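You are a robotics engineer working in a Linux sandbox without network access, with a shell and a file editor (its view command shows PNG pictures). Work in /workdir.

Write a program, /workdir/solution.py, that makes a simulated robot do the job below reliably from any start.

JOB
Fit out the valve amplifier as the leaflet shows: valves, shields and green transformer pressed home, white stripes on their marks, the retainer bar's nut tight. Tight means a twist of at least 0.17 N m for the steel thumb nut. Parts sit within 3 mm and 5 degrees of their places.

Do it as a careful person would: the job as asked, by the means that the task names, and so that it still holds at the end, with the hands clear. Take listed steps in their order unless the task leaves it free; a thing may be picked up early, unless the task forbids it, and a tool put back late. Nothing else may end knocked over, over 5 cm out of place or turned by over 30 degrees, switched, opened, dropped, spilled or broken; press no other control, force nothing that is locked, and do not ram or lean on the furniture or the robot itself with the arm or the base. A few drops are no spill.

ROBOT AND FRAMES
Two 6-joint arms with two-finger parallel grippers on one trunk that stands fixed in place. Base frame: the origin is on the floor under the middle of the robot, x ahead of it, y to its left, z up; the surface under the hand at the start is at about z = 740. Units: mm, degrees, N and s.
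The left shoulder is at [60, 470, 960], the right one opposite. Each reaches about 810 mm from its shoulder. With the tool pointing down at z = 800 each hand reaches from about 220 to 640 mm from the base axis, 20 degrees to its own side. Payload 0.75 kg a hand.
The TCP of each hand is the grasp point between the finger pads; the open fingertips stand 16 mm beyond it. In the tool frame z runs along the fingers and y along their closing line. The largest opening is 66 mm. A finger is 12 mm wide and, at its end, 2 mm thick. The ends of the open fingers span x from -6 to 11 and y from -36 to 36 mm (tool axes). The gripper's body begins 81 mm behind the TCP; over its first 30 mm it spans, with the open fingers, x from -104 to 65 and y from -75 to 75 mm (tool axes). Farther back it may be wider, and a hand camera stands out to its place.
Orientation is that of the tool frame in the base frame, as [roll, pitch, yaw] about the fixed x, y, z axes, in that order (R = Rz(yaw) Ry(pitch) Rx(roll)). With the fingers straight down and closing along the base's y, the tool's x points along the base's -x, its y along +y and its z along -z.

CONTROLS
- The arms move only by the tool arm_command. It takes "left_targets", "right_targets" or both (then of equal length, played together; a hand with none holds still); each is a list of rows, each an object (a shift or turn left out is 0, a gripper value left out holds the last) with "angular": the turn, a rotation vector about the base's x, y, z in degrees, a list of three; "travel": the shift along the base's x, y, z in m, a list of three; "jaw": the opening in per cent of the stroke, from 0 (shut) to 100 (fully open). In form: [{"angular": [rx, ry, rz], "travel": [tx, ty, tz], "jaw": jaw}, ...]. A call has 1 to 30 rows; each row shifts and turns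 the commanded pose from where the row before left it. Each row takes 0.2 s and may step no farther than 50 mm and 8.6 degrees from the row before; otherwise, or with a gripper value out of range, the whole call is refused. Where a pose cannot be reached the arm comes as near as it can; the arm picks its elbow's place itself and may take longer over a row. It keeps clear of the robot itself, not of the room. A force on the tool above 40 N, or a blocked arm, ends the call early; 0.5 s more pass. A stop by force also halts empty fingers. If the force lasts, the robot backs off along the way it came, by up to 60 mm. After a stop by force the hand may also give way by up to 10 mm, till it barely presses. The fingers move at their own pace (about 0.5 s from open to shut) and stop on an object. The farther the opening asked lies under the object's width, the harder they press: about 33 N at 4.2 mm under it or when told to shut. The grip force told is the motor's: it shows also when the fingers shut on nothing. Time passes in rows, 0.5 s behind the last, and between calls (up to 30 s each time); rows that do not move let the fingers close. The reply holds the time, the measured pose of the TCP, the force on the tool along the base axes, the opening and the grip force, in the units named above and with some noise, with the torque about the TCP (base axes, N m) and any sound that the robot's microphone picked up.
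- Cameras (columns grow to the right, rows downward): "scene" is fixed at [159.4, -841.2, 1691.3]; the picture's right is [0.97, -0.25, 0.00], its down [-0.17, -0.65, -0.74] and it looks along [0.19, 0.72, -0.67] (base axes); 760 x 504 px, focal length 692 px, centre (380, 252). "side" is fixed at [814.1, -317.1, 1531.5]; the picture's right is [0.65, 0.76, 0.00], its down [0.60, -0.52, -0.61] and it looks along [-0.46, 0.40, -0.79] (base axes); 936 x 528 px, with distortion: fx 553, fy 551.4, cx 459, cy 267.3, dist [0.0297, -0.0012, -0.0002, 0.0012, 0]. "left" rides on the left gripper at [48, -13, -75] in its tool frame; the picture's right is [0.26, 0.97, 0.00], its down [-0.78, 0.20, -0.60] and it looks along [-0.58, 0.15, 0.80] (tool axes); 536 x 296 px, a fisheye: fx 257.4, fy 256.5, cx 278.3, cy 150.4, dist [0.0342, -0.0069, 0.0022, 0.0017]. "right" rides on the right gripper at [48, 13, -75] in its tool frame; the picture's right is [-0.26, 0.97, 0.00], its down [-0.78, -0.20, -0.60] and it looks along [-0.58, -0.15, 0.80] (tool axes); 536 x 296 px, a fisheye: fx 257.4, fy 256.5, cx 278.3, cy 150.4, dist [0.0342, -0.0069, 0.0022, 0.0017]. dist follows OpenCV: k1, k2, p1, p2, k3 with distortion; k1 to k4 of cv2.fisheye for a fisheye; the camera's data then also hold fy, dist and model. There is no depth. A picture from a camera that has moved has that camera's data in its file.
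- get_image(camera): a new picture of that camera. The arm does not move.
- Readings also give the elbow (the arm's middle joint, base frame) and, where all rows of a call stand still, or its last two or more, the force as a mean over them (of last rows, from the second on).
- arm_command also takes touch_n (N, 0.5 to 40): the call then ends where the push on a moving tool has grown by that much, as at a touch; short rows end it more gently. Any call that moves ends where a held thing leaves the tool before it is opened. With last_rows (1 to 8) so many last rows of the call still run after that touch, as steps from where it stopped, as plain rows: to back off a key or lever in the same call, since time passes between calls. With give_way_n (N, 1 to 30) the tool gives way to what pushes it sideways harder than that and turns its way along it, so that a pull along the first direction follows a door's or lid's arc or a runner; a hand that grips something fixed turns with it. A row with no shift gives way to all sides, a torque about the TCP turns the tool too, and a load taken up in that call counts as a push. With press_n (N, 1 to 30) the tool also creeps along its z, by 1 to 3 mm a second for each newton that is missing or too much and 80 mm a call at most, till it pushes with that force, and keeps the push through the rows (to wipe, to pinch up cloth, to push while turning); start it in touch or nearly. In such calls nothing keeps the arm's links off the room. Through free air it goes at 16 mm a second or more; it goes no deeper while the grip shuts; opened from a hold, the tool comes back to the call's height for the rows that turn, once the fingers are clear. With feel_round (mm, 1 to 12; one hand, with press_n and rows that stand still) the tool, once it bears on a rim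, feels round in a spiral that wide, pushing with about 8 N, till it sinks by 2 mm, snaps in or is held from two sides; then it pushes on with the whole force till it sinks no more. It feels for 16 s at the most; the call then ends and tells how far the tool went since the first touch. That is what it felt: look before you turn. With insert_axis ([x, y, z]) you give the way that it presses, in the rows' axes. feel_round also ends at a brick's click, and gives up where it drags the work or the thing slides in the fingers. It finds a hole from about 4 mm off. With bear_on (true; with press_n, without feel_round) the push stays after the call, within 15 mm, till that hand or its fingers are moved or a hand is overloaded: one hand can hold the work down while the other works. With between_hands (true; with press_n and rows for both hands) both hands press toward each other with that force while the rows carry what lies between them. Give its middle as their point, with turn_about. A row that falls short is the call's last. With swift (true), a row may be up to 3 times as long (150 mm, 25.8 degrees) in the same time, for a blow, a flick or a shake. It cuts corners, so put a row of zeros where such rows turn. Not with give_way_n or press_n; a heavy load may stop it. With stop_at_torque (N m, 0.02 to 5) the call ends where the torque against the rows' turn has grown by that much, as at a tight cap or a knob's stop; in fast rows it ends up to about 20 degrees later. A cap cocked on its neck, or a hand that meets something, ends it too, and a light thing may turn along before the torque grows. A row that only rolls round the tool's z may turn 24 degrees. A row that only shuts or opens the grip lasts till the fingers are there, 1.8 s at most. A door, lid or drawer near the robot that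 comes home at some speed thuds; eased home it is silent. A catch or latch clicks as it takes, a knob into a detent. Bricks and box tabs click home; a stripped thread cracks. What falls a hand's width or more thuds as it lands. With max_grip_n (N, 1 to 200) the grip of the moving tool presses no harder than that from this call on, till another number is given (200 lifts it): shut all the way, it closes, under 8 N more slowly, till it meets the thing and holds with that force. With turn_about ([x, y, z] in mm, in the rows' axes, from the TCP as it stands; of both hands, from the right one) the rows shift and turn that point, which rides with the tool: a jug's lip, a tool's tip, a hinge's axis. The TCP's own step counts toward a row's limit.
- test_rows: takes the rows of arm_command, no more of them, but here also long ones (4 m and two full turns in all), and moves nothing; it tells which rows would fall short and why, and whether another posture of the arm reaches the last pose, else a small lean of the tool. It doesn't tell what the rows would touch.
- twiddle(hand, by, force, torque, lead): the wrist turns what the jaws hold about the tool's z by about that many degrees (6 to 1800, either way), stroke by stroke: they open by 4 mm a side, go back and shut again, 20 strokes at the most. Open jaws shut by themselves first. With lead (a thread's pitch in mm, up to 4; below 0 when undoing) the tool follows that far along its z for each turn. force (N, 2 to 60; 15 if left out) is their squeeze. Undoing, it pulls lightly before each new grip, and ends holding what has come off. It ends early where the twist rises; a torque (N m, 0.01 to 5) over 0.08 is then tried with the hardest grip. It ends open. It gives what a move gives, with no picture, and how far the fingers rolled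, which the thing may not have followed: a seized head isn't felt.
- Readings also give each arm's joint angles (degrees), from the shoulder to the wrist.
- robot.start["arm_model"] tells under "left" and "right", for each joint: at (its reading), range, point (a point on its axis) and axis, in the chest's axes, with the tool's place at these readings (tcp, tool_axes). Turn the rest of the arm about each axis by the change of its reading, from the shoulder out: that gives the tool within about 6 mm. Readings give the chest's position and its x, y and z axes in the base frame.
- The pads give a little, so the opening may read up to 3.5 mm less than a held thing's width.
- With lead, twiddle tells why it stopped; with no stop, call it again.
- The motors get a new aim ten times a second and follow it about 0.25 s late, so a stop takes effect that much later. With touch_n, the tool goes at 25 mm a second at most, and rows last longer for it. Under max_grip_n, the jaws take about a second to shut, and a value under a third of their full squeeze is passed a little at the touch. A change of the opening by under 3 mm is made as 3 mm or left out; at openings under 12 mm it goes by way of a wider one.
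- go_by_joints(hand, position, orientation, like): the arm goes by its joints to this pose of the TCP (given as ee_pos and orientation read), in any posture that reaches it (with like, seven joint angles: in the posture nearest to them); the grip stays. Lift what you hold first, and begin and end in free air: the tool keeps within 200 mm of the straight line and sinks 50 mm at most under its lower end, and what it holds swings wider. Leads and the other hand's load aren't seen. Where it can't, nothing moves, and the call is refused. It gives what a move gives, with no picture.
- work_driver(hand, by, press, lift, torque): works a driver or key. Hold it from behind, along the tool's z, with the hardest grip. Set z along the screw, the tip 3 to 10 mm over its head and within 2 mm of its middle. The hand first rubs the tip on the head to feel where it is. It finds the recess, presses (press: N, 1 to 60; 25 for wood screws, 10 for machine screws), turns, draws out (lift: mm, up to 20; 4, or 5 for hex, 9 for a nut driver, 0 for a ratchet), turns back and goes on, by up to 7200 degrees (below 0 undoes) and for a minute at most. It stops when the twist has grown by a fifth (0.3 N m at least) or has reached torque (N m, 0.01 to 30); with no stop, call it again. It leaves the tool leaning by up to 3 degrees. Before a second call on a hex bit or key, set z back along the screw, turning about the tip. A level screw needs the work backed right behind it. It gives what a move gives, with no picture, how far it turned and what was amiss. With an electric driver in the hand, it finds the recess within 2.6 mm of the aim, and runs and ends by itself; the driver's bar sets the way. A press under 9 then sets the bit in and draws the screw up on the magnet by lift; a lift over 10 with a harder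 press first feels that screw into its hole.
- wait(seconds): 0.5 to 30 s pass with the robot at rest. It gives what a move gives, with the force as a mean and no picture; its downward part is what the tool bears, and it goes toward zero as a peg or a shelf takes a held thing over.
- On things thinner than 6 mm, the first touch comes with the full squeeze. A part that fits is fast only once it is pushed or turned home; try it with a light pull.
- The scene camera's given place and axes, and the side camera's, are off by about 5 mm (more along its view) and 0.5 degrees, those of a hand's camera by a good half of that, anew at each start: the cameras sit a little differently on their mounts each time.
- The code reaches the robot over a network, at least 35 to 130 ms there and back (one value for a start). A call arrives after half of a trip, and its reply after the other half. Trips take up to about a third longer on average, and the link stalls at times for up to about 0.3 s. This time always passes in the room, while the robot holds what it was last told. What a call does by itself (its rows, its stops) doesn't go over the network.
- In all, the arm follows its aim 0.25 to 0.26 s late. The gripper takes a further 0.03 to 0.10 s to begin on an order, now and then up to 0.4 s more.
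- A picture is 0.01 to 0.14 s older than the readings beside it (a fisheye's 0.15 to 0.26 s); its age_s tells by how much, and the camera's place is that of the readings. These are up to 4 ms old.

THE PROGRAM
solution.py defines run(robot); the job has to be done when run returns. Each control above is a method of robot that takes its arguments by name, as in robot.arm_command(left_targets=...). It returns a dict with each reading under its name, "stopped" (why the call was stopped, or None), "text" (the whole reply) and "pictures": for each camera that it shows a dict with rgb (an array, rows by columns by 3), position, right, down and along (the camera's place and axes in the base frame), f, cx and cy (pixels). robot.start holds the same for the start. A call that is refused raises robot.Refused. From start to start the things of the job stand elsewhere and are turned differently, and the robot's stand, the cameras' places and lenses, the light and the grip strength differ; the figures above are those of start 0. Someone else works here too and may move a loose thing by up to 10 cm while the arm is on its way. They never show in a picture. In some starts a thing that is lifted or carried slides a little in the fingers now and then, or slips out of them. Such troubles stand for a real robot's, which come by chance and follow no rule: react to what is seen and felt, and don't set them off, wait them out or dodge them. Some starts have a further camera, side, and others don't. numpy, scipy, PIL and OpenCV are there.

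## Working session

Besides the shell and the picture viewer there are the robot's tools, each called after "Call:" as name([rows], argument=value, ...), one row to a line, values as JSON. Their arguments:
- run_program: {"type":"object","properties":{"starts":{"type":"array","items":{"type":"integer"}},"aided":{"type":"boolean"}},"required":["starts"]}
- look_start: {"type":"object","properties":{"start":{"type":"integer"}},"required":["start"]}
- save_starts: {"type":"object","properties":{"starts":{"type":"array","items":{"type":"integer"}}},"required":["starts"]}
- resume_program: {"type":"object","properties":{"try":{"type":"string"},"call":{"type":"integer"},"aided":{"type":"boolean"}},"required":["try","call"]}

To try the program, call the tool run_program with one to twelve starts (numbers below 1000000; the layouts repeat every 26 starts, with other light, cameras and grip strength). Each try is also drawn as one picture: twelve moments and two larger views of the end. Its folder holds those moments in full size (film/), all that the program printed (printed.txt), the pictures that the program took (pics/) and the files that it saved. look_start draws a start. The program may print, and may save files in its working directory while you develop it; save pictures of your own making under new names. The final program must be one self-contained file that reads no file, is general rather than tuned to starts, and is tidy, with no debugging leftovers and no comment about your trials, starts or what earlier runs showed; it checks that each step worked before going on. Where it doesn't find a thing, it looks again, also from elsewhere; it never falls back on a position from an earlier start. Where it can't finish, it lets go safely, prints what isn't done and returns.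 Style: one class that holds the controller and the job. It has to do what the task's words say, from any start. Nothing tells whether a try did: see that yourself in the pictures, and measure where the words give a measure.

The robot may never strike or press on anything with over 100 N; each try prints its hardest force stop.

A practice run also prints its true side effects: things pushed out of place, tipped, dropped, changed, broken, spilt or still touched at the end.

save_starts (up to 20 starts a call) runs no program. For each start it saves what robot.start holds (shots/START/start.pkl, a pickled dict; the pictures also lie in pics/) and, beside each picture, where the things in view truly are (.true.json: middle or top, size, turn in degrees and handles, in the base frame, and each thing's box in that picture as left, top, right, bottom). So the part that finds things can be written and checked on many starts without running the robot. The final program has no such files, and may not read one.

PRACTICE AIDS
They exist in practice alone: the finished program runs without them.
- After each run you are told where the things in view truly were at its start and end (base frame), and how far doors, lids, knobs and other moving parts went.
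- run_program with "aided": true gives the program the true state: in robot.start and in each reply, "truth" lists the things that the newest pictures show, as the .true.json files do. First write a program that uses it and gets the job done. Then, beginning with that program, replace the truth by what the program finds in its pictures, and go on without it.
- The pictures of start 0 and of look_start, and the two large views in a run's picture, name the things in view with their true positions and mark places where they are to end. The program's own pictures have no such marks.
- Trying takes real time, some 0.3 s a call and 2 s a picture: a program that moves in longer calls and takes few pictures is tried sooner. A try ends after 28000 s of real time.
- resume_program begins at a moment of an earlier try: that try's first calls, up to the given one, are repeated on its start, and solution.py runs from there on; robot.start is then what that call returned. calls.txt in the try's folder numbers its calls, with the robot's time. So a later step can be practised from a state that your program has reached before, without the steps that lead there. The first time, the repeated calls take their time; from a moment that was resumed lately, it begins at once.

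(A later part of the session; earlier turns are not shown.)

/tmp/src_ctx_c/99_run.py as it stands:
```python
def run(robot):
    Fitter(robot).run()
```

```bash
cd /workdir/dev; cat t25.py; echo ------; cat t26.py; echo -----; cat ds.py; echo ----; cat mkset.py; echo ----; cat t20.py; echo; cat lib.py
```

```text
from ds import *
def tensor(v,eps,sg,pre=0.6):
    c=np.sqrt(cv2.GaussianBlur((v.rgb/v.grey).astype(np.float32),(0,0),pre)+.05)
    gx,gy=cv2.Sobel(c,-1,1,0,scale=1/8),cv2.Sobel(c,-1,0,1,scale=1/8)
    J=np.dstack([(gx*gx-gy*gy).sum(2),2*(gx*gy).sum(2),(gx*gx+gy*gy).sum(2)])
    return cv2.GaussianBlur(J[...,:2]/(J[...,2:]+eps**2),(0,0),sg)
PIECES=[(rings((10.1,44.),(7.5,50.),(1.5,52.8)),'a',32,0),(rings((7.5,50.),(1.5,52.8)),'b',24,0),(rings((10.4,7.),(10.4,44.)),'c',48,0),(rings((6.,15.),(6.,39.)),'d',32,0),(rings((8.8,47.),(7.5,50.),(1.5,52.8)),'e',24,0),(rings((4.5,51.4),(1.5,52.8)),'f',16,0),(rings((7.8,39.)),'g',24,0),(rings((1.6,52.6),(1.0,56.)),'h',8,0)]
def feats(e,feet,frame,T):
    v=e.view; LOOKS['x']=PIECES; E=Fitter.outline('x',(v.place-feet.mean(0))@frame); out=[]; op=F.layer(v,'open')
    for (p,al,ac,ex),pc in zip(E,PIECES):
        P=feet[:,None]+p@frame.T; a=F.project(v,P-1.5*ac@frame.T); b=F.project(v,P+1.5*ac@frame.T); m=(a+b)/2; n=unit(b-a)
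        use=(F.sample(op,a)>.99)&(F.sample(op,b)>.99)
        if pc[1] in 'cdg':
            hull=cv2.convexHull(F.project(v,feet.mean(0)+PIECES[0][0]@frame.T).astype(np.float32)); use&=np.array([cv2.pointPolygonTest(hull,q,True)<-2 for q in F.project(v,feet.mean(0)+p@frame.T).tolist()])
        row=[]
        for t in T:
            s=F.sample(t,m); row.append(s[...,0]*(n[...,0]**2-n[...,1]**2)+s[...,1]*2*n[...,0]*n[...,1])
        L=F.layer(v,'light'); row.append(np.clip((F.sample(L,b)-F.sample(L,a))/.3,-1,1))
        A=F.layer(v,'any'); row.append(np.clip((np.linalg.norm(F.sample(A,b)-F.sample(A,a),axis=-1)-.05)/.3,-1,1))
        out.append([(r*use).sum(1)/(use.sum(1)+pc[2]*.2) for r in row])
    return np.array(out)
if __name__=='__main__':
    S=[e for e in data('small') if e.t['tilt']<10 and abs(e.frame[2,2])>.97 and not (e.start==27 and e.view.arm.side=='right')]; R=[]; st=np.arange(-10,10.1,1.)
    for e in S:
        T=[tensor(e.view,eps,sg) for eps,sg in ((.015,1.2),(.03,1.2),(.06,1.2),(.03,1.8))]
        frame=e.frame; foot=e.true-28*frame[:,2]
        if e.gripped: foot[2]=e.foot[2]
        feet=F.grid(st,st,0).reshape(-1,3)+foot
        R.append((feats(e,feet,frame,T),F.match([e.view],'small',feet,np.tile(frame,(len(feet),1,1)),2.,()),e.gripped,e.tag,foot,unit(foot+46*frame[:,2]-e.view.place))); e.view.layers={}
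    pickle.dump(R,open('/tmp/R.pkl','wb'))
------
from ds import *
from scipy.optimize import minimize
from scipy.special import logsumexp
R=pickle.load(open('/tmp/R.pkl','rb')); st=np.arange(-10,10.1,1.); G3=F.grid(st,st,0).reshape(-1,3); G=G3[:,:2]
def perp(ray,c=0): d=G3-c; return np.linalg.norm(d-np.outer(d@ray,ray),axis=1)
def ev(f,name,show=False):
    o=[]
    for X,old,g,tag,foot,ray in R:
        s=f(X,old); near=perp(ray)<3.6; b=np.flatnonzero(near)[s[near].argmax()]; far=perp(ray,G3[b])>3.5
        o.append((s[b]-s[far].max(),s[b],perp(ray)[s.argmax()],g))
        if show and o[-1][0]<.05*o[-1][1]: print('   ',tag,np.round(o[-1],2),G[s.argmax()])
    o=np.array(o); print('%-22s'%name,*['| n %d bad %d  margin/score q5 %.2f med %.2f score q5 %.2f med %.2f err %.1f'%(len(x),(x[:,2]>4).sum(),np.quantile(x[:,0]/x[:,1],.05),np.median(x[:,0]/x[:,1]),np.quantile(x[:,1],.05),np.median(x[:,1]),np.median(x[:,2])) for x in (o[o[:,3]==0],o[o[:,3]==1])])
def learn(idx):
    A=np.array([[X[i,j] for i,j in idx] for X,*_ in R]); N=np.array([-.5*(perp(r[-1])/1.8)**2 for r in R])
    def L(w):
        s=np.einsum('nkg,k->ng',A,w); return (logsumexp(s,1)-logsumexp(s+N,1)).sum()+.01*(w@w)
    r=minimize(L,np.ones(len(idx)),method='BFGS'); print('loss %.1f'%r.fun,dict(zip(idx,r.x.round(1).tolist())))
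    return lambda X,old:sum(w*X[i,j] for w,(i,j) in zip(r.x,idx))/np.abs(r.x).sum()
if __name__=='__main__':
  ev(lambda X,old:old,'old')
  for j in range(4): ev(learn([(i,j) for i in range(8)]+[(i,k) for i in range(8) for k in (4,5)]),f'all {j}')
  for j in range(4): ev(learn([(i,j) for i in range(8)]),f'grain {j}')
-----
from lib import *
def split():
    S=pickle.load(open('/tmp/set.pkl','rb'))
    for k in SHAPES: pickle.dump([e for e in S if e.kind==k],open(f'/workdir/dev/set_{k}.pkl','wb'))
def data(k):
    S=pickle.load(open(f'/workdir/dev/set_{k}.pkl','rb'))
    for e in S: e.view.layers={'grey':e.view.grey}
    return S
def crop(e,foot,frame,size=230,model=True,col=(255,0,255),c=None):
    v=e.view; kind=e.kind; c=e.true if c is None else c
    uv=Fitter.project(v,c[None])[0]; h=.55*max(SHAPES[kind].height,2*SHAPES[kind].radius,112*(kind=='bar'))*257/np.linalg.norm(c-v.place)+5; k=size/(2*h)
    M=np.array([[k,0,size/2-k*uv[0]],[0,k,size/2-k*uv[1]]]); im=cv2.warpAffine((255*np.clip(v.rgb/240,0,1)**.75).astype(np.uint8),M,(size,size),flags=cv2.INTER_CUBIC)
    if model:
        E=Fitter.outline(kind,(v.place-foot)@frame)
        for q in np.vstack([Fitter.project(v,foot+p_[x]@frame.T) for p_,_,_,x in E]): cv2.circle(im,tuple(np.rint(M@[*q,1]).astype(int).tolist()),1,col,-1)
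    return im
F=Fitter.__new__(Fitter); F.outlines={}; F.middle=0
if __name__=='__main__': split()
----
from lib import *
import re
# collects logged close views with the true pose of the part in question
out=[]
pats=sys.argv[2:]
for run in sorted(sum((glob.glob('/workdir/runs/'+p) for p in pats),[])):
    for f in sorted(glob.glob(run+'/m*.pkl'),key=lambda p:int(re.findall(r'm(\d+)',p)[-1])):
        try: F,d=get(f)
        except Exception as e: print(f,e); continue
        upgrade(F); V=d.get("views") or []; ims=[(n,r) for n,name,kw,r in d['log'] if name=='get_image' and kw['camera'] in SIDES]
        if len(ims)!=len(V): continue
        s=sno(run+'/'); a0=[t for t in things(s) if t['name']=='valve amplifier'][0]
        for j,(v,(n,r)) in enumerate(zip(V,ims)):
            if not getattr(v,'held',None) or not r.get('truth') or len(V)>24 and j<len(V)-8: continue
            kind,foot,frame=v.held; a=([t for t in r['truth'] if t['name']=='valve amplifier'] or [a0])[0]
            dy=wrap(bearing(F.amp[1][:,0])-a['yaw']); R=spin(2,dy*.5); c=foot+frame[:,2]*SHAPES[kind].height/2
            T=[(F.on_amp(0,1,0)*(1,1,0)+R@(np.array(t['centre'],float)-[*a['centre'][:2],0]),t) for t in r['truth'] if KIND.get(t['name'])==kind]
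            if not T: continue
            tc,t=min(T,key=lambda e:np.linalg.norm(e[0]-c))
            if np.linalg.norm(tc-c)>25: continue
            arm=Record(side=v.arm.side,error=v.arm.error.copy(),mount=v.arm.mount,grey=v.arm.grey,holds=None)
            w=Record(**{**vars(v),'arm':arm,'layers':{}}); F.layer(v,'grey'); w.grey=F.layer(v,'grey')
            out.append(Record(view=w,kind=kind,foot=foot,frame=frame,true=tc,t=t,tag=f'{run.split("/")[-1]}/{os.path.basename(f)[:-4]}:{j}',gripped=v.gap<2*SHAPES[kind].radius+2,start=s,solids=F.solids(*[p for p in F.parts if p.kind==kind and np.linalg.norm(p.foot-foot)<40 or p.seat]),middle=F.middle))
    print(run,len(out),flush=True)
pickle.dump(out,open(sys.argv[1],'wb'))
from collections import Counter
print(Counter((e.kind,e.gripped) for e in out))
----
from lib import *
import resource
for p in sys.argv[1:]:
    F,d=get(glob.glob(f'/workdir/runs/{p}/survey.pkl')[0]); upgrade(F); F.parts=[];F.fixtures=[]; t0=time.process_time(); F.take_stock(d['views']); s=sno('/'+p+'/')
    T=truth_in(F,s); o=[]
    for q in F.parts:
        c=q.foot+q.frame[:,2]*SHAPES[q.kind].height/2; e=min([np.linalg.norm(t.c-c) for t in T if t.kind==q.kind] or [-1])
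        o.append(f'{q.kind[:2]} {e:.0f}/{q.score:.2f}'+(f' LY{bearing(q.frame[:,2]):.0f}' if F.lies(q) else ''))
    print(p,len(F.parts),' '.join(o),'%.0fs %.0fMB'%(time.process_time()-t0,resource.getrusage(0).ru_maxrss/1e3),flush=True)

import sys,os,pickle,time,json,glob
sys.path.insert(0,os.path.dirname(os.path.abspath(__file__)))
import build
open('/tmp/core_%d.py'%os.getpid(),'w').write(build.core())
exec(compile(build.core(),'/tmp/core_%d.py'%os.getpid(),'exec'))
from mont import mont
np.set_printoptions(precision=2, suppress=True, linewidth=170)
class Fake:
    Refused=Exception
    def __init__(s,start): s.start=start
def things(s):
    th={}
    for f in glob.glob(f'/workdir/shots/{s%26}/pics/*.true.json'):
        for t in json.load(open(f))['things']: th[(t['name'],tuple(t['centre']))]=t
    return list(th.values())
def draw(view,pts,col=(0,255,255),im=None,k=3):
    if im is None: im=cv2.resize(np.clip(view.rgb,0,255).astype(np.uint8),None,fx=k,fy=k,interpolation=cv2.INTER_CUBIC)
    for p in np.reshape(pts,(-1,2)):
        if np.all(np.abs(p)<5000): cv2.circle(im,tuple(np.rint((p+.5)*k-.5).astype(int).tolist()),1,col,-1)
    return im
exec(open(os.path.dirname(os.path.abspath(__file__))+'/harness.py').read())
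def get(path):
    F,d=load(Fake({}),path); return F,d
def slab(views,O,U,W,ur,vr,res,grid=10,gamma=.65):
    uu,vv=np.meshgrid(np.arange(*ur,res),np.arange(vr[1],vr[0],-res)); P=np.array(O,float)+uu[...,None]*U+vv[...,None]*W; ims=[]
    for v in views:
        uv=Fitter.project(v,P).astype(np.float32); ims.append(cv2.remap(v.rgb,uv[...,0],uv[...,1],cv2.INTER_CUBIC))
    im=(255*np.clip(np.median(ims,0)/255,0,1)**gamma).astype(np.uint8).copy()
    if not grid: return im
    for g in range(int(np.ceil(ur[0]/grid))*grid,int(ur[1]),grid):
        x=int(round((g-ur[0])/res)); cv2.putText(im,str(g),(x-8,12),0,.3,(0,255,255))
        for g2 in range(int(np.ceil(vr[0]/grid))*grid,int(vr[1]),grid): cv2.circle(im,(x,int(round((vr[1]-g2)/res))),1,(0,255,255),-1)
    for g in range(int(np.ceil(vr[0]/grid))*grid,int(vr[1]),grid): cv2.putText(im,str(g),(1,int(round((vr[1]-g)/res))+3),0,.3,(0,255,255))
    return im
def sideview(v,P,w,zr,res,z0=740,**k):
    d=np.r_[P[:2],0]-v.place; U=unit(np.array([d[1],-d[0],0])); return slab([v],[P[0],P[1],z0],U,UP,(-w,w),zr,res,**k)
def save(im,path='/tmp/m.png'): cv2.imwrite(path,np.ascontiguousarray(im[...,::-1]))

KIND={'large valve': 'large', 'small valve': 'small', 'green transformer': 'green', 'valve shield': 'shield', 'steel thumb nut': 'nut', 'retainer bar': 'bar', 'valve rack':'rack','wooden rest':'rest'}
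SURV=sorted(glob.glob('/workdir/runs/03[12]_start*/survey.pkl'),key=lambda p:int(p.split('start')[1].split('/')[0]))
def sno(p): return int(p.split('start')[1].split('/')[0])
def truth_in(F,s):
    th=things(s); a=[t for t in th if t['name']=='valve amplifier'][0]; dy=wrap(bearing(F.amp[1][:,0])-a['yaw']); R=spin(2,dy*.5); out=[]
    for t in th:
        if t['name'] in KIND:
            c=F.on_amp(0,1,0)*(1,1,0)+R@(np.array(t['centre'],float)-[*a['centre'][:2],0]); out.append(Record(kind=KIND[t['name']],c=c,t=t))
    return out
def overlay(v,kind,foot,frame,k=4,pad=14,gamma=.7,pose=None):
    place=v.place
    E=Fitter.outline(kind,(place-foot)@frame); uv=np.vstack([Fitter.project(v,foot+p[x]@frame.T) for p,_,_,x in E])
    im=cv2.resize((255*np.clip(v.rgb/235,0,1)**gamma).astype(np.uint8),None,fx=k,fy=k,interpolation=cv2.INTER_CUBIC); draw(v,uv,(255,0,255),im,k)
    a=np.clip(uv.min(0)-pad,0,None).astype(int)*k; b=np.clip(uv.max(0)+pad,20,None).astype(int)*k
    return im[min(a[1],im.shape[0]-8):b[1],min(a[0],im.shape[1]-8):b[0]]
def crops(F,V,c,n=5,half=55,size=260):
    c=np.array(c,float); L=[]
    for v in V:
        uv=F.project(v,c[None]); 
        if F.sample(F.layer(v,'open'),uv)[0]>.99: L.append((np.linalg.norm(c-v.place),v))
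    out=[]
    for d,v in sorted(L,key=lambda e:e[0])[:n]:
        e=unit(c-v.place); U=unit(np.cross(e,[1,0,0.01])); W=np.cross(U,e)
        out.append(slab([Record(**{**v.__dict__,'rgb':v.rgb.astype(np.float32)})],c,U,W,(-half,half),(-half,half),2*half/size,grid=0,gamma=.75))
    return out
```

```bash
cd /workdir/dev; cat e18.py; echo ------; cat harness.py; echo -----; cat build.py; cat ed.py; ls /workdir/runs | tail -60 | tr '\n' ' '; du -sh /workdir/runs; df -h /workdir | tail -1
```

```text
def checkpoint(robot):
    import glob, re
    t = robot.start['t']; best = None
    for p in sorted(glob.glob(f'/workdir/runs/*_start{here()}/printed.txt'), reverse=True):
        for name, call, tt in re.findall(r'dump (\S+) call (\d+) t (\S+)', open(p).read()):
            if abs(float(tt) - t) < .051: return load(robot, os.path.dirname(p) + f'/{name}.pkl')
def run(robot):
    watch(); t0 = time.time()
    if robot.start['t'] > 1:
        F, d = checkpoint(robot); upgrade(F)
        if not F.parts: F.take_stock(d['views'])
        if not F.failures: F.failures = dict.fromkeys(d['steps'], 0)
        F.failures = dict.fromkeys(F.failures, 0)
        del d
    else:
        F = Fitter(Spy(robot)); Log.quiet = True; views = F.survey(); dump(F, 'survey', views=views); Log.quiet = False; Log.views = []
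        F.take_stock(views); del views
    try:
        F.work()
    except Exception:
        traceback.print_exc()
    dump(F, f'm{Log.k}', views=Log.views)
    F.withdraw()
    print('END', {k: v for k, v in F.failures.items() if v}, 'left', [s for s in F.failures if not F.filled(*s)], 'real %.0f cpu %.0f' % (time.time() - t0, time.process_time()))
------
import pickle, time, traceback, os
np.set_printoptions(precision=2, suppress=True, linewidth=170)
class Spy:
    def __init__(s, robot, first=0):
        s.r = robot; s.start = robot.start; s.Refused = robot.Refused; s.n = first; s.log = []; s.trace = None; s.truth = robot.start.get('truth')
    def __getattr__(s, name):
        def call(**kw):
            o = getattr(s.r, name)(**kw); s.n += 1
            if 'heard' in o.get('text', ''): print('   HEARD', s.n, [l for l in o['text'].split('\n') if 'heard' in l])
            if o.get('stopped') and 'torque' not in o['stopped']: print('   STOPPED', s.n, o['stopped'][:90])
            if s.trace and name == 'arm_command': s.trace(o)
            if o.get('truth'): s.truth = o['truth']
            s.log.append((s.n, name, kw, {k: v for k, v in o.items() if k != 'pictures'}))
            return o
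        return call
def slim(F, views):
    for v in views:
        v.layers = {}
def dump(F, name, **extra):
    d = {k: v for k, v in F.__dict__.items() if k != 'robot'}
    class P(pickle.Pickler):
        def reducer_override(self, o):
            if type(o) is Record and hasattr(o, 'layers'):
                st = dict(o.__dict__); st['layers'] = {}; st['rgb'] = np.clip(o.rgb, 0, 255).astype(np.uint8)
                return Record, (), st
            return NotImplemented
    P(open(name + '.pkl', 'wb')).dump(dict(state=d, call=F.robot.n, log=F.robot.log, **extra)); F.robot.log = []
    print('dump', name, 'call', F.robot.n, 't', F.reply['t'])
def load(robot, path):
    d = pickle.load(open(path, 'rb')); F = Fitter.__new__(Fitter); F.__dict__.update(d['state']); F.robot = Spy(robot, d['call'])
    F.outlines = {}
    if not hasattr(F, 'field'): F.field = np.full(FIELD_SIZE, 99.0, np.float32)
    for a in F.arms.values():
        if not hasattr(a, 'aim'): a.aim = a.joints + a.lead; a.slid = np.zeros(6)
    for v in list(d.get('views', [])) + [s.view for s in F.sightings]:
        if v.rgb is not None: v.rgb = np.clip(np.rint(v.rgb), 0, 255).astype(np.uint8)
    return F, d
def truth_things(s):
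    import glob, json
    th = {}
    for f in glob.glob(f'/workdir/shots/{s%26}/pics/*.true.json'):
        for t in json.load(open(f))['things']: th[(t['name'], tuple(t['centre']))] = t
    return list(th.values())
def from_truth(F, s):
    th = truth_things(s); a = [t for t in th if t['name'] == 'valve amplifier'][0]
    off = F.on_amp(0, 1, DECK)[:2] - a['centre'][:2]; F.parts = []; F.fixtures = []; F.body = F.body_cloud(); F.back = 680.
    for t in th:
        k = {'large valve': 'large', 'small valve': 'small', 'green transformer': 'green', 'valve shield': 'shield', 'steel thumb nut': 'nut', 'retainer bar': 'bar'}.get(t['name'])
        c = np.array(t['centre'], float) + [*off, 0]; z = t['size']
        if k and k != 'bar': F.parts.append(Record(kind=k, c=c, t=t, solid=np.array([*c[:2], 0, 0, 0, z[0] / 2 if t['tilt'] < 45 else 30, t['foot_top_z'][1]])))
        elif k: F.parts.append(Record(kind=k, c=c, t=t, solid=np.array([*c[:2], t['yaw'], z[0] / 2, z[1] / 2, 0, t['foot_top_z'][1]])))
        elif t['name'] != 'valve amplifier': F.fixtures.append(np.array([*c[:2], t['yaw'], z[0] / 2, z[1] / 2, 0, t['foot_top_z'][1]]))
def recal(F):
    old = F.sightings; F.sightings = []
    for g in old: F.add_sighting(F.sight_amp(g.view, F.amp, (4, 2), (4, 2, 1.5)))
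    F.calibrate(); F.calibrate()
def near(F, x, y): return min(F.parts, key=lambda p: np.hypot(p.c[0] - x, p.c[1] - y))
def closeup(F, arm, target, turn, lean, dist, off=22):
    target = np.array(target, float); axes = attitude(bearing(target - arm.shoulder) + turn, lean)
    for d in np.arange(dist, 300, 8.):
        place = target - axes @ (d * np.array([-np.sin(np.radians(off)), 0, np.cos(np.radians(off))]) + (48, 0, -75))
        if F.inverse(arm, place, axes)[1] < 580 and F.clearance(arm, place, axes, arm.gap, F.solids(arm.holds), arm.holds and arm.holds.cloud) > 12:
            return F.joints_for(arm, place, axes)
def show(F, arm, tag=''):
    p, A = F.tool_pose(arm); r = F.reply; s = arm.side
    extra = [l for l in r['text'].split('\n') if not any(k in l for k in ('_ee_pos', '_orientation', '_force', '_torque', '_gripper', 'joint angles', '_elbow', 'chest', 'mean force', 'joints allow', 'stopped in')) and not l.startswith('t:')]
    print(f'{tag:10s} #{F.robot.n} t{r["t"]:.1f} pad', p + A @ PAD, 'lean %.1f roll %.1f head %.1f' % (np.degrees(np.arccos(-A[2, 2])), np.degrees(A[2, 1]), bearing(A[:, 1]) - 90), 'F', np.array(r[s + '_force']), 'tq %.1f %.1f Tz %.2f Tt %.2f' % (*tq_of(F, arm)[1:3], r[s + '_torque'][2], r[s + '_torque'] @ A[:, 2]), 'gap', arm.gap, r[s + '_gripper_force'], r['stopped'] or '', ' | '.join(extra))
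def at(point, axes): return np.array(point, float) - axes @ PAD, axes
def lead_for(F, arm, force, point, joints=None):
    joints = arm.joints if joints is None else joints
    _, _, pts, dirs = F.forward(arm, joints + F.offsets(arm, joints))
    tq = np.sum(dirs * np.cross(point - pts, force), axis=1) / 1000
    return tq / STIFFNESS + np.clip(tq / STIFFNESS * 3, -FRICTION, FRICTION)
def tru(F, name):
    F.robot.get_image(camera='side')
    c = min((F.tool_pose(a)[0] for a in F.arms.values()), key=lambda p: p[2])
    for t in sorted([t for t in F.robot.truth if name in t['name']], key=lambda t: np.linalg.norm(t['centre'] - c))[:1]: print('   truth', t['name'], t['centre'], t['yaw'], t['tilt'], t['foot_top_z'])
def cloud_for(arm, F, c, r, z0, z1):
    p, A = F.tool_pose(arm); pts = np.vstack([F.circle((c[0], c[1], z), r, 8)[0] for z in np.linspace(z0, z1, 5)]); return (pts - p) @ A
def slopes_of(F, arm, point):
    _, _, pts, dirs = F.forward(arm, arm.joints + F.offsets(arm, arm.joints))
    return np.radians(np.cross(dirs, point - pts).T)
def fine_change(F, arm, point, shift):
    S = slopes_of(F, arm, point) * (1, 1, 0, 1, 1, 0)
    return np.linalg.solve(S.T @ S + np.diag([0.05, 0.05, 1, 0.2, 0.05, 1]), S.T @ shift)
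def bear(F, arm, point, base, force):
    tq = np.degrees(slopes_of(F, arm, point)).T @ (-UP * force) / 1000
    return base + tq / STIFFNESS + FRICTION * (0, 1, 0, 0, 0, 0)
def true_of(F, name, c):
    F.robot.get_image(camera='side')
    return sorted([t for t in F.robot.truth if name in t['name']], key=lambda t: np.linalg.norm(np.array(t['centre'][:2]) - c[:2]))[0]
def xpick(F, arm, p, heading, lean, h, gap, views, r):
    c = p.c[:2]; A = attitude(heading, lean); foot, top = p.t['foot_top_z']
    F.travel(arm, F.joints_for(arm, *at([*c, top + 30], A))); F.set_jaw(arm, gap)
    F.move(arm, *at([*c, foot + h], A)); F.settle(arm, PAD, np.array([*c, foot + h])); show(F, arm, 'at'); views.append(F.look(arm))
    F.set_jaw(arm, 0); show(F, arm, 'shut'); views.append(F.look(arm))
    p.cloud = cloud_for(arm, F, c, r, foot, top); arm.holds = p; h = F.spot(arm)[2] - foot
    F.move(arm, *at([*c, foot + h + 60], A)); show(F, arm, 'up'); views.append(F.look(arm))
    return h
def xseek(F, arm, s, G, drop=2.5, calls=8, force=2.5, grow=1.2, r0=1.0):
    base = arm.joints + fine_change(F, arm, s, G - F.spot(arm) - 2.5 * UP)
    F.send(arm, [bear(F, arm, s, base, 1.5)], rest=2); out = [F.spot(arm) - G]; k = 0
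    while F.spot(arm)[2] > G[2] - drop and k < calls:
        aims = []
        for u in np.arange(4 * k, 4 * k + 4) + 1:
            ch = fine_change(F, arm, s, (r0 + u / 12 * grow) * compass(np.array(u * 30.)))
            aims.append(bear(F, arm, s, base, force) + ch + np.sign(ch) * FRICTION * (1, 0, 0, 1, 1, 0) * .7)
        F.send(arm, aims); k += 1; out.append(F.spot(arm) - G)
    print('   seek', *[o.round(1) for o in out])
def xpress(F, arm, s, name, forces=(4, 8, 12, 15, 18, 21, 24, 27, 30)):
    base = arm.joints.copy()
    for f in forces:
        F.send(arm, [bear(F, arm, s, base, f)], rest=2); show(F, arm, f'f{f}')
        if 'heard' in F.reply['text'] or F.reply['stopped']: break
    tru(F, name)
    F.send(arm, [arm.joints], rest=2); show(F, arm, 'relax')
def parts_from_truth(F):
    for p in F.parts:
        t = p.t; p.frame = spin(2, t['yaw']); p.foot = np.array([*p.c[:2], t['foot_top_z'][0]]); p.solid = F.solid_of(p.kind, p.foot, p.frame); p.home = None
def xmove(F, p, foot, frame, views, skip=()):
    so = F.solids(p); src = F.grip_tables(p.kind, p.foot, p.frame, so)
    so2 = F.solids(p, *skip); so2 = so2[(np.hypot(*(so2[:, :2] - foot[:2]).T) > 2) | (so2[:, 6] < 803) | (p.kind == 'bar')]
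    dst = F.grip_tables(p.kind, foot, frame, so2); m = F.best_move(src, dst); arm = m.arm; sh = SHAPES[p.kind]
    i, j = m.source.merit[m.index].argmax(), m.target.merit[m.index].argmax()
    P, A = m.source.places[m.index][i], m.source.axes[m.index][i]; P2, A2 = m.target.places[m.index][j], m.target.axes[m.index][j]
    print(p.kind, arm.side, 'merit %.1f' % m.merit, sh.grips[m.index[0]], LEANS[m.index[1]], bearing(A[:, 1]) - 90, bearing(A2[:, 1]) - 90)
    pad = np.array([PAD[0], 0, sh.depth])
    F.travel(arm, F.joints_for(arm, *F.raised(arm, F.joints_for(arm, P, A), P[2] + sh.height - sh.grips[m.index[0]][1] + 30))); F.set_jaw(arm, 2 * sh.radius + 16); views.append(F.look(arm))
    F.move(arm, P + 6 * UP, A); F.settle(arm, pad, P + A @ pad); show(F, arm, 'at'); views.append(F.look(arm))
    F.set_jaw(arm, 0); show(F, arm, 'shut'); views.append(F.look(arm))
    P, A1 = F.tool_pose(arm); p.cloud = (p.foot + F.cloud_of(p.kind) @ p.frame.T - P) @ A1; arm.holds = p
    p.infoot = (p.foot - P) @ A1; p.infoot[1] = 0
    F.move(arm, *F.raised(arm, arm.joints, P[2] + 50)); views.append(F.look(arm))
    return arm, A2
def xhover(F, arm, p, goal, A, views, name, up=25):
    F.travel(arm, F.joints_for(arm, goal + up * UP - A @ p.infoot, A), rest=2); views.append(F.look(arm))
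    F.move(arm, goal + 4 * UP - A @ p.infoot, A); F.settle(arm, p.infoot, goal + 3 * UP, 0.4); show(F, arm, 'near'); views.append(F.look(arm)); tru(F, name)
    return F.spot(arm) - 3 * UP
def xdone(F, arm, p, foot, frame, views, name):
    F.set_jaw(arm, 2 * SHAPES[p.kind].radius + 12); arm.holds = None; p.foot, p.frame = foot, frame; p.solid = F.solid_of(p.kind, foot, frame); views.append(F.look(arm))
    F.move(arm, *F.raised(arm, arm.joints, p.solid[6] + 40)); tru(F, name); views.append(F.look(arm))
def orbit(F, arm, centre, angle, step=5., rise=0., start=None):
    joints = arm.joints if start is None else start; P, A = F.tool_pose(arm, joints); path = []
    n = int(abs(angle) / step) + 1
    for u in np.arange(1, n + 1) / n:
        R = spin(2, angle * u); joints = F.joints_for(arm, centre + R @ (P - centre) + UP * rise * u, R @ A, joints); path.append(joints)
    return path
def xset(F, arm, p, foot, A, views, name):
    G = xhover(F, arm, p, foot, A, views, name)
    for k in range(4):
        pass; show(F, arm, 'down')
        if F.spot(arm)[2] < G[2] + .7: break
    tru(F, name); F.send(arm, [arm.joints]); xdone(F, arm, p, foot, np.eye(3), views, name)
def xinsert(F, arm, p, q, A, views, name, press=True):
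    s = F.on_amp(*q, RIM + 1); G = xhover(F, arm, p, s, A, views, name)
    xseek(F, arm, s, G); show(F, arm, 'sought'); tru(F, name); views.append(F.look(arm))
    if press: xpress(F, arm, s, name)

def tracer(F, arm):
    def t(o):
        keep = (arm.joints, F.reply); F.take_readings(o); show(F, arm, '  .'); arm.joints, F.reply = keep
    F.robot.trace = t

def tq_of(F, arm):
    P, A, pts, dirs = F.forward(arm, arm.joints); r = F.reply
    return -np.sum(dirs * (np.array(r[arm.side + '_torque']) + np.cross(P - 200 * A[:, 2] - pts, r[arm.side + '_force']) / 1000), 1)


def fmt(x, n=1): return np.array2string(np.round(np.asarray(x, float), n), separator=',').replace(' ', '')
class Log:
    depth = 0; views = []; quiet = False; nut = False; k = 0; cap = 6; fit = Record(share=0., change=np.zeros(6))
def watch():
    def hook(name, after, before=None):
        f = getattr(Fitter, name)
        def g(self, *a, **k):
            n = getattr(self.robot, 'n', 0); st = before(self, *a, **k) if before else None
            try: r = f(self, *a, **k)
            except Trouble as e: print(f'  {name} raised: {e}'); raise
            m = after(self, r, st, *a, **k)
            if m and not Log.quiet: print(f'  #{self.robot.n} {name}({self.robot.n - n}) {m}')
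            return r
        setattr(Fitter, name, g)
    def look(F, r, st, arm): Log.views.append(r); r.tag = len(Log.views) - 1; r.held = None
    hook('look', look)
    def nm(F, r, st, kind, spot):
        if r.merit < -90: return f'==== {kind} {spot}: {r.part.kind} at {fmt(r.part.foot, 0)} NO MOVE'
        ax = r.part.frame.T @ r.axes
        return f'==== {kind} {spot}: {r.part.kind} at {fmt(r.part.foot, 0)} {r.arm.side} merit {r.merit:.1f} lean {np.degrees(np.arctan2(np.cross(ax[:, 1], UP) @ ax[:, 2], -ax[2, 2])):.0f} head {bearing(r.axes[:, 1]) - 90:.0f} h {((r.place + r.axes @ PAD - r.part.foot) @ r.part.frame)[2]:.0f} aside {r.aside and fmt(r.aside[0], 0)} t {F.reply["t"]:.0f}'
    hook('next_move', nm)
    def cf(F, r, st, part, views, steps):
        views[-1].held = (part.kind, part.foot, part.frame)
        return f'v{views[-1].tag} score {part.score:.2f} moved {fmt(part.foot - st)} z {part.foot[2]:.1f} tilt {fmt(np.degrees(part.frame[:2, 2]))}'
    hook('confirm', cf, lambda F, part, views, steps: part.foot)
    def fit(F, r, st, *a, **k): Log.fit0 = getattr(Log, 'fit', r); Log.fit = r
    hook('fit', fit)
    def ins(F, r, st, arm, carried=True):
        p = arm.holds; r.held = (p.kind, p.foot, p.frame)
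        return f'v{r.tag} share {Log.fit0.share:.2f}/{Log.fit.share:.2f} change {fmt((Log.fit0 if carried else Log.fit).change[:5])} gap {arm.gap}' + (f' SLIP {fmt(p.gripped[0] - st[0])}' if p.gripped is not st else '')
    hook('inspect', ins, lambda F, arm, *a: arm.holds.gripped)
    hook('read_stripe', lambda F, r, st, part, *a: part.kind in STRIPES and f'doubt {part.doubt:.1f} dir {bearing(part.frame[:, 0]):.1f} true {tdir(F, part)}')
    def sa(F, r, st, *a, **k): Log.sight = r
    hook('sight_amp', sa)
    def sg(F, r, st, views):
        r = views[-1].amp = views[-1].arm.amp
        return f'fit {Log.fit.share:.2f} share {Log.sight.share:.2f} n {Log.sight.count} off {fmt(r[0] - F.amp[0])} {fmt(untwist(r[1] @ F.amp[1].T))}' + err(F, views[-1].arm, r)
    def err(F, arm, amp):
        p = arm.holds; T = F.robot.truth
        if not T or not p: return ''
        a = [t for t in T if t['name'] == 'valve amplifier']; foot, frame = F.held_pose(arm); c = foot + frame[:, 2] * SHAPES[p.kind].height / 2
        q = sorted([t for t in T if NAMES[p.kind].split()[0] in t['name']], key=lambda t: np.linalg.norm(t['centre'] - c))
        if not a or not q: return ''
        a, q = a[0], q[0]; tr = spin(2, -a['yaw']) @ (np.array(q['centre']) - [*a['centre'][:2], DECK]) + (0, 1, 0); es = (c - amp[0]) @ amp[1]
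        return f' | true-est (tool x,y,z) {fmt((amp[1] @ (tr - es)) @ spin(2, bearing(F.tool_pose(arm)[1][:, 1]) - 90))} tilt {q["tilt"]} est {fmt(np.degrees((amp[1].T @ frame)[:2, 2]))}'
    hook('sight_again', sg)
    def se(F, r, st, arm, point, goal, within=1.2, height=1.8):
        m = F.spot(arm, point) - goal
        if np.hypot(*m[:2]) > within or abs(m[2]) > height: return 'MISS ' + fmt(m)
    hook('settle', se)
    hook('touch_down', lambda F, r, st, arm, point, goal, *a: fmt(F.spot(arm, point) - goal))
    hook('regrip', lambda F, r, st, arm, foot, frame, angle: f'{angle:.0f} gap {arm.gap}')
    hook('aim_over', lambda F, r, st, arm, point, goal: fmt(F.spot(arm, point) - goal))
    hook('seek', lambda F, r, st, arm, point, goal, *a: f'{r} {fmt(F.spot(arm, point) - goal)}')
    hook('lower', lambda F, r, st, arm, point, goal, *a: not r and f'{r} {fmt(F.spot(arm, point) - goal)}')
    hook('press', lambda F, r, st, arm, goal: f'{bool(arm.holds.home)} {fmt(F.spot(arm, arm.holds.inside[0]) - goal)} turn {F.turn_of(arm, arm.holds, F.home_pose(arm.holds.kind, arm.holds.seat, arm.amp)[1]):.1f} from {st:.1f}', lambda F, arm, goal: F.turn_of(arm, arm.holds, F.home_pose(arm.holds.kind, arm.holds.seat, arm.amp)[1]))
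    def sw(F, r, st, arm, foot, frame, angle, **k):
        m = f'{angle:.1f} turn {F.turn_of(arm, arm.holds, frame):.1f} off {fmt(F.spot(arm, arm.holds.inside[0]) - foot)} Tz {F.reply[arm.side + "_torque"][2]:.2f}'
        if arm.holds.kind == 'nut' and F.robot.truth and Log.nut:
            F.robot.get_image(camera='side'); m += ' ' + ' '.join(f"{t['name'][:9]} {fmt(t['centre'], 0)} {t['yaw']}" for t in F.robot.truth if t['name'][:5] in ('steel', 'retai') or 'valve ampl' in t['name']) + ' large ' + str([t['centre'][2] for t in F.robot.truth if 'large' in t['name']])
        return m
    hook('swivel', sw)
    def pre(F, kind, spot):
        if sum(F.failures.values()) > Log.cap: raise RuntimeError('cap')
        dump(F, f'm{Log.k}', views=Log.views); Log.views = []; Log.k += 1
    def state(F, r, st, kind, spot):
        return 'state ' + ' '.join(f"{t['name'][:2] + t['name'].split()[-1][:2]}:{t['centre'][2]:.0f}" + (f"/{t['yaw']:.0f}" if t['name'][:2] in ('la', 'gr', 're') or 'ampl' in t['name'] else '') + (f"~{t['tilt']}" if t['tilt'] else '') for t in F.robot.truth or [] if t['centre'][2] > 815 and t['name'][:5] in ('large', 'small', 'green', 'valve', 'retai', 'steel'))
    hook('advance', state, pre)
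    hook('look_again', lambda F, r, st: ' '.join(f'{p.kind}{fmt(p.foot, 0)}{p.score:.2f}' for p in F.loose()))
    hook('take_stock', lambda F, r, st, views: ' '.join(f'{p.kind}{fmt(p.foot, 0)}{p.score:.2f}' for p in F.loose()))
    def sm(F, r, st, part):
        Log.views[-1].held = (part.kind, Log.fit.foot, Log.fit.frame); a = [t['yaw'] for t in F.robot.truth or [] if 'ampl' in t['name']]; q = tdir(F, part)
        return f'{r:.1f} fit {Log.fit.share:.2f} true {wrap(q[0] + 90 - a[0]) if a and q else None}'
    hook('stripe_miss', sm)
    sus = Fitter.suspect
    Fitter.suspect = staticmethod(lambda parts: (print('   SUSPECTS', [(p.kind, p.seat) for p in parts]), sus(parts)))
    hook('stroke', lambda F, r, st, arm, foot, frame, angle: r and f'STOP {F.reply["stopped"]} turned {wrap(F.turn_of(arm, arm.holds, frame) - st):.0f} ' + sw(F, r, st, arm, foot, frame, angle), lambda F, arm, foot, frame, angle: F.turn_of(arm, arm.holds, frame))
def tdir(F, p):
    q = sorted([t for t in F.robot.truth or [] if NAMES[p.kind].split()[0] in t['name']], key=lambda t: np.linalg.norm(t['centre'] - p.foot - 30 * UP))
    return q and (wrap(q[0]['yaw'] - 90), q[0]['tilt'])
def upgrade(F):
    for k, v in dict(lost=[], rounds=0, failures={}).items(): F.__dict__.setdefault(k, v)
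    F.pops = []
    for p in F.parts:
        if not hasattr(p, 'doubt'): p.doubt = 5. if p.stripe_known else np.inf
        for k, v in dict(seat=p.home, others=None, turned=0., tried=[], merit=0.).items(): p.__dict__.setdefault(k, v)
    for a in F.arms.values():
        a.__dict__.setdefault('amp', F.amp)
        if not hasattr(a, 'view'): a.view = [s.view for s in F.sightings if s.view.arm is a][-1]
def here():
    return int(os.getcwd().split('start')[-1].split('_')[0])
-----
import glob,sys,os
root=os.path.dirname(os.path.abspath(__file__))+'/..'
def core(): return ''.join(open(f).read() for f in sorted(glob.glob(root+'/src/[0-8]*.py')))
if __name__=='__main__':
    tail=open(root+'/dev/harness.py').read()+''.join(open(f).read() for f in sys.argv[1:]) if len(sys.argv)>1 else open(root+'/src/99_run.py').read()
    open(root+'/solution.py','w').write(core().rstrip()+'\n\n\n'+tail)
    compile(open(root+'/solution.py').read(),'solution.py','exec')
def sub(path, old, new):
    path='/workdir/'+path; s=open(path).read(); assert s.count(old)==1, (path, s.count(old), old); open(path,'w').write(s.replace(old,new,1))
def fn(path, name, new):
    """replace a whole method"""
    import re
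    path='/workdir/'+path; s=open(path).read()
    m=re.search(r'^(    @staticmethod\n)?    def '+name+r'\(.*?(?=^    def |^    @static|^    # ---|\Z)', s, re.S|re.M); assert m, name
    tail='\n' if m.end()<len(s) and new.strip() else ''
    open(path,'w').write(s[:m.start()]+(new.strip('\n')+'\n' if new.strip() else '')+tail+s[m.end():])
015_start0 016_start0 017_start0 018_start0 019_start0 020_start0 021_start0 022_start0 023_start0 024_start0 025_start0 026_start0 027_start0 028_start0 029_start0 030_start0 031_start0 031_start1 031_start2 031_start3 031_start4 031_start5 032_start10 032_start14 032_start15 032_start16 032_start17 032_start18 032_start6 032_start7 033_start0 034_start0 035_start0 036_start0 037_start0 038_start0 039_start0 040_start0 041_start0 042_start0 043_start0 044_start0 044_start1 044_start2 044_start3 044_start4 044_start5 044_start7 044_start8 045_start4 046_start4 047_start27 047_start29 047_start30 047_start31 047_start35 047_start36 047_start37 047_start38 047_start40 7.8G	/workdir/runs
/dev/vda        252G   11G   72G  13% /
```

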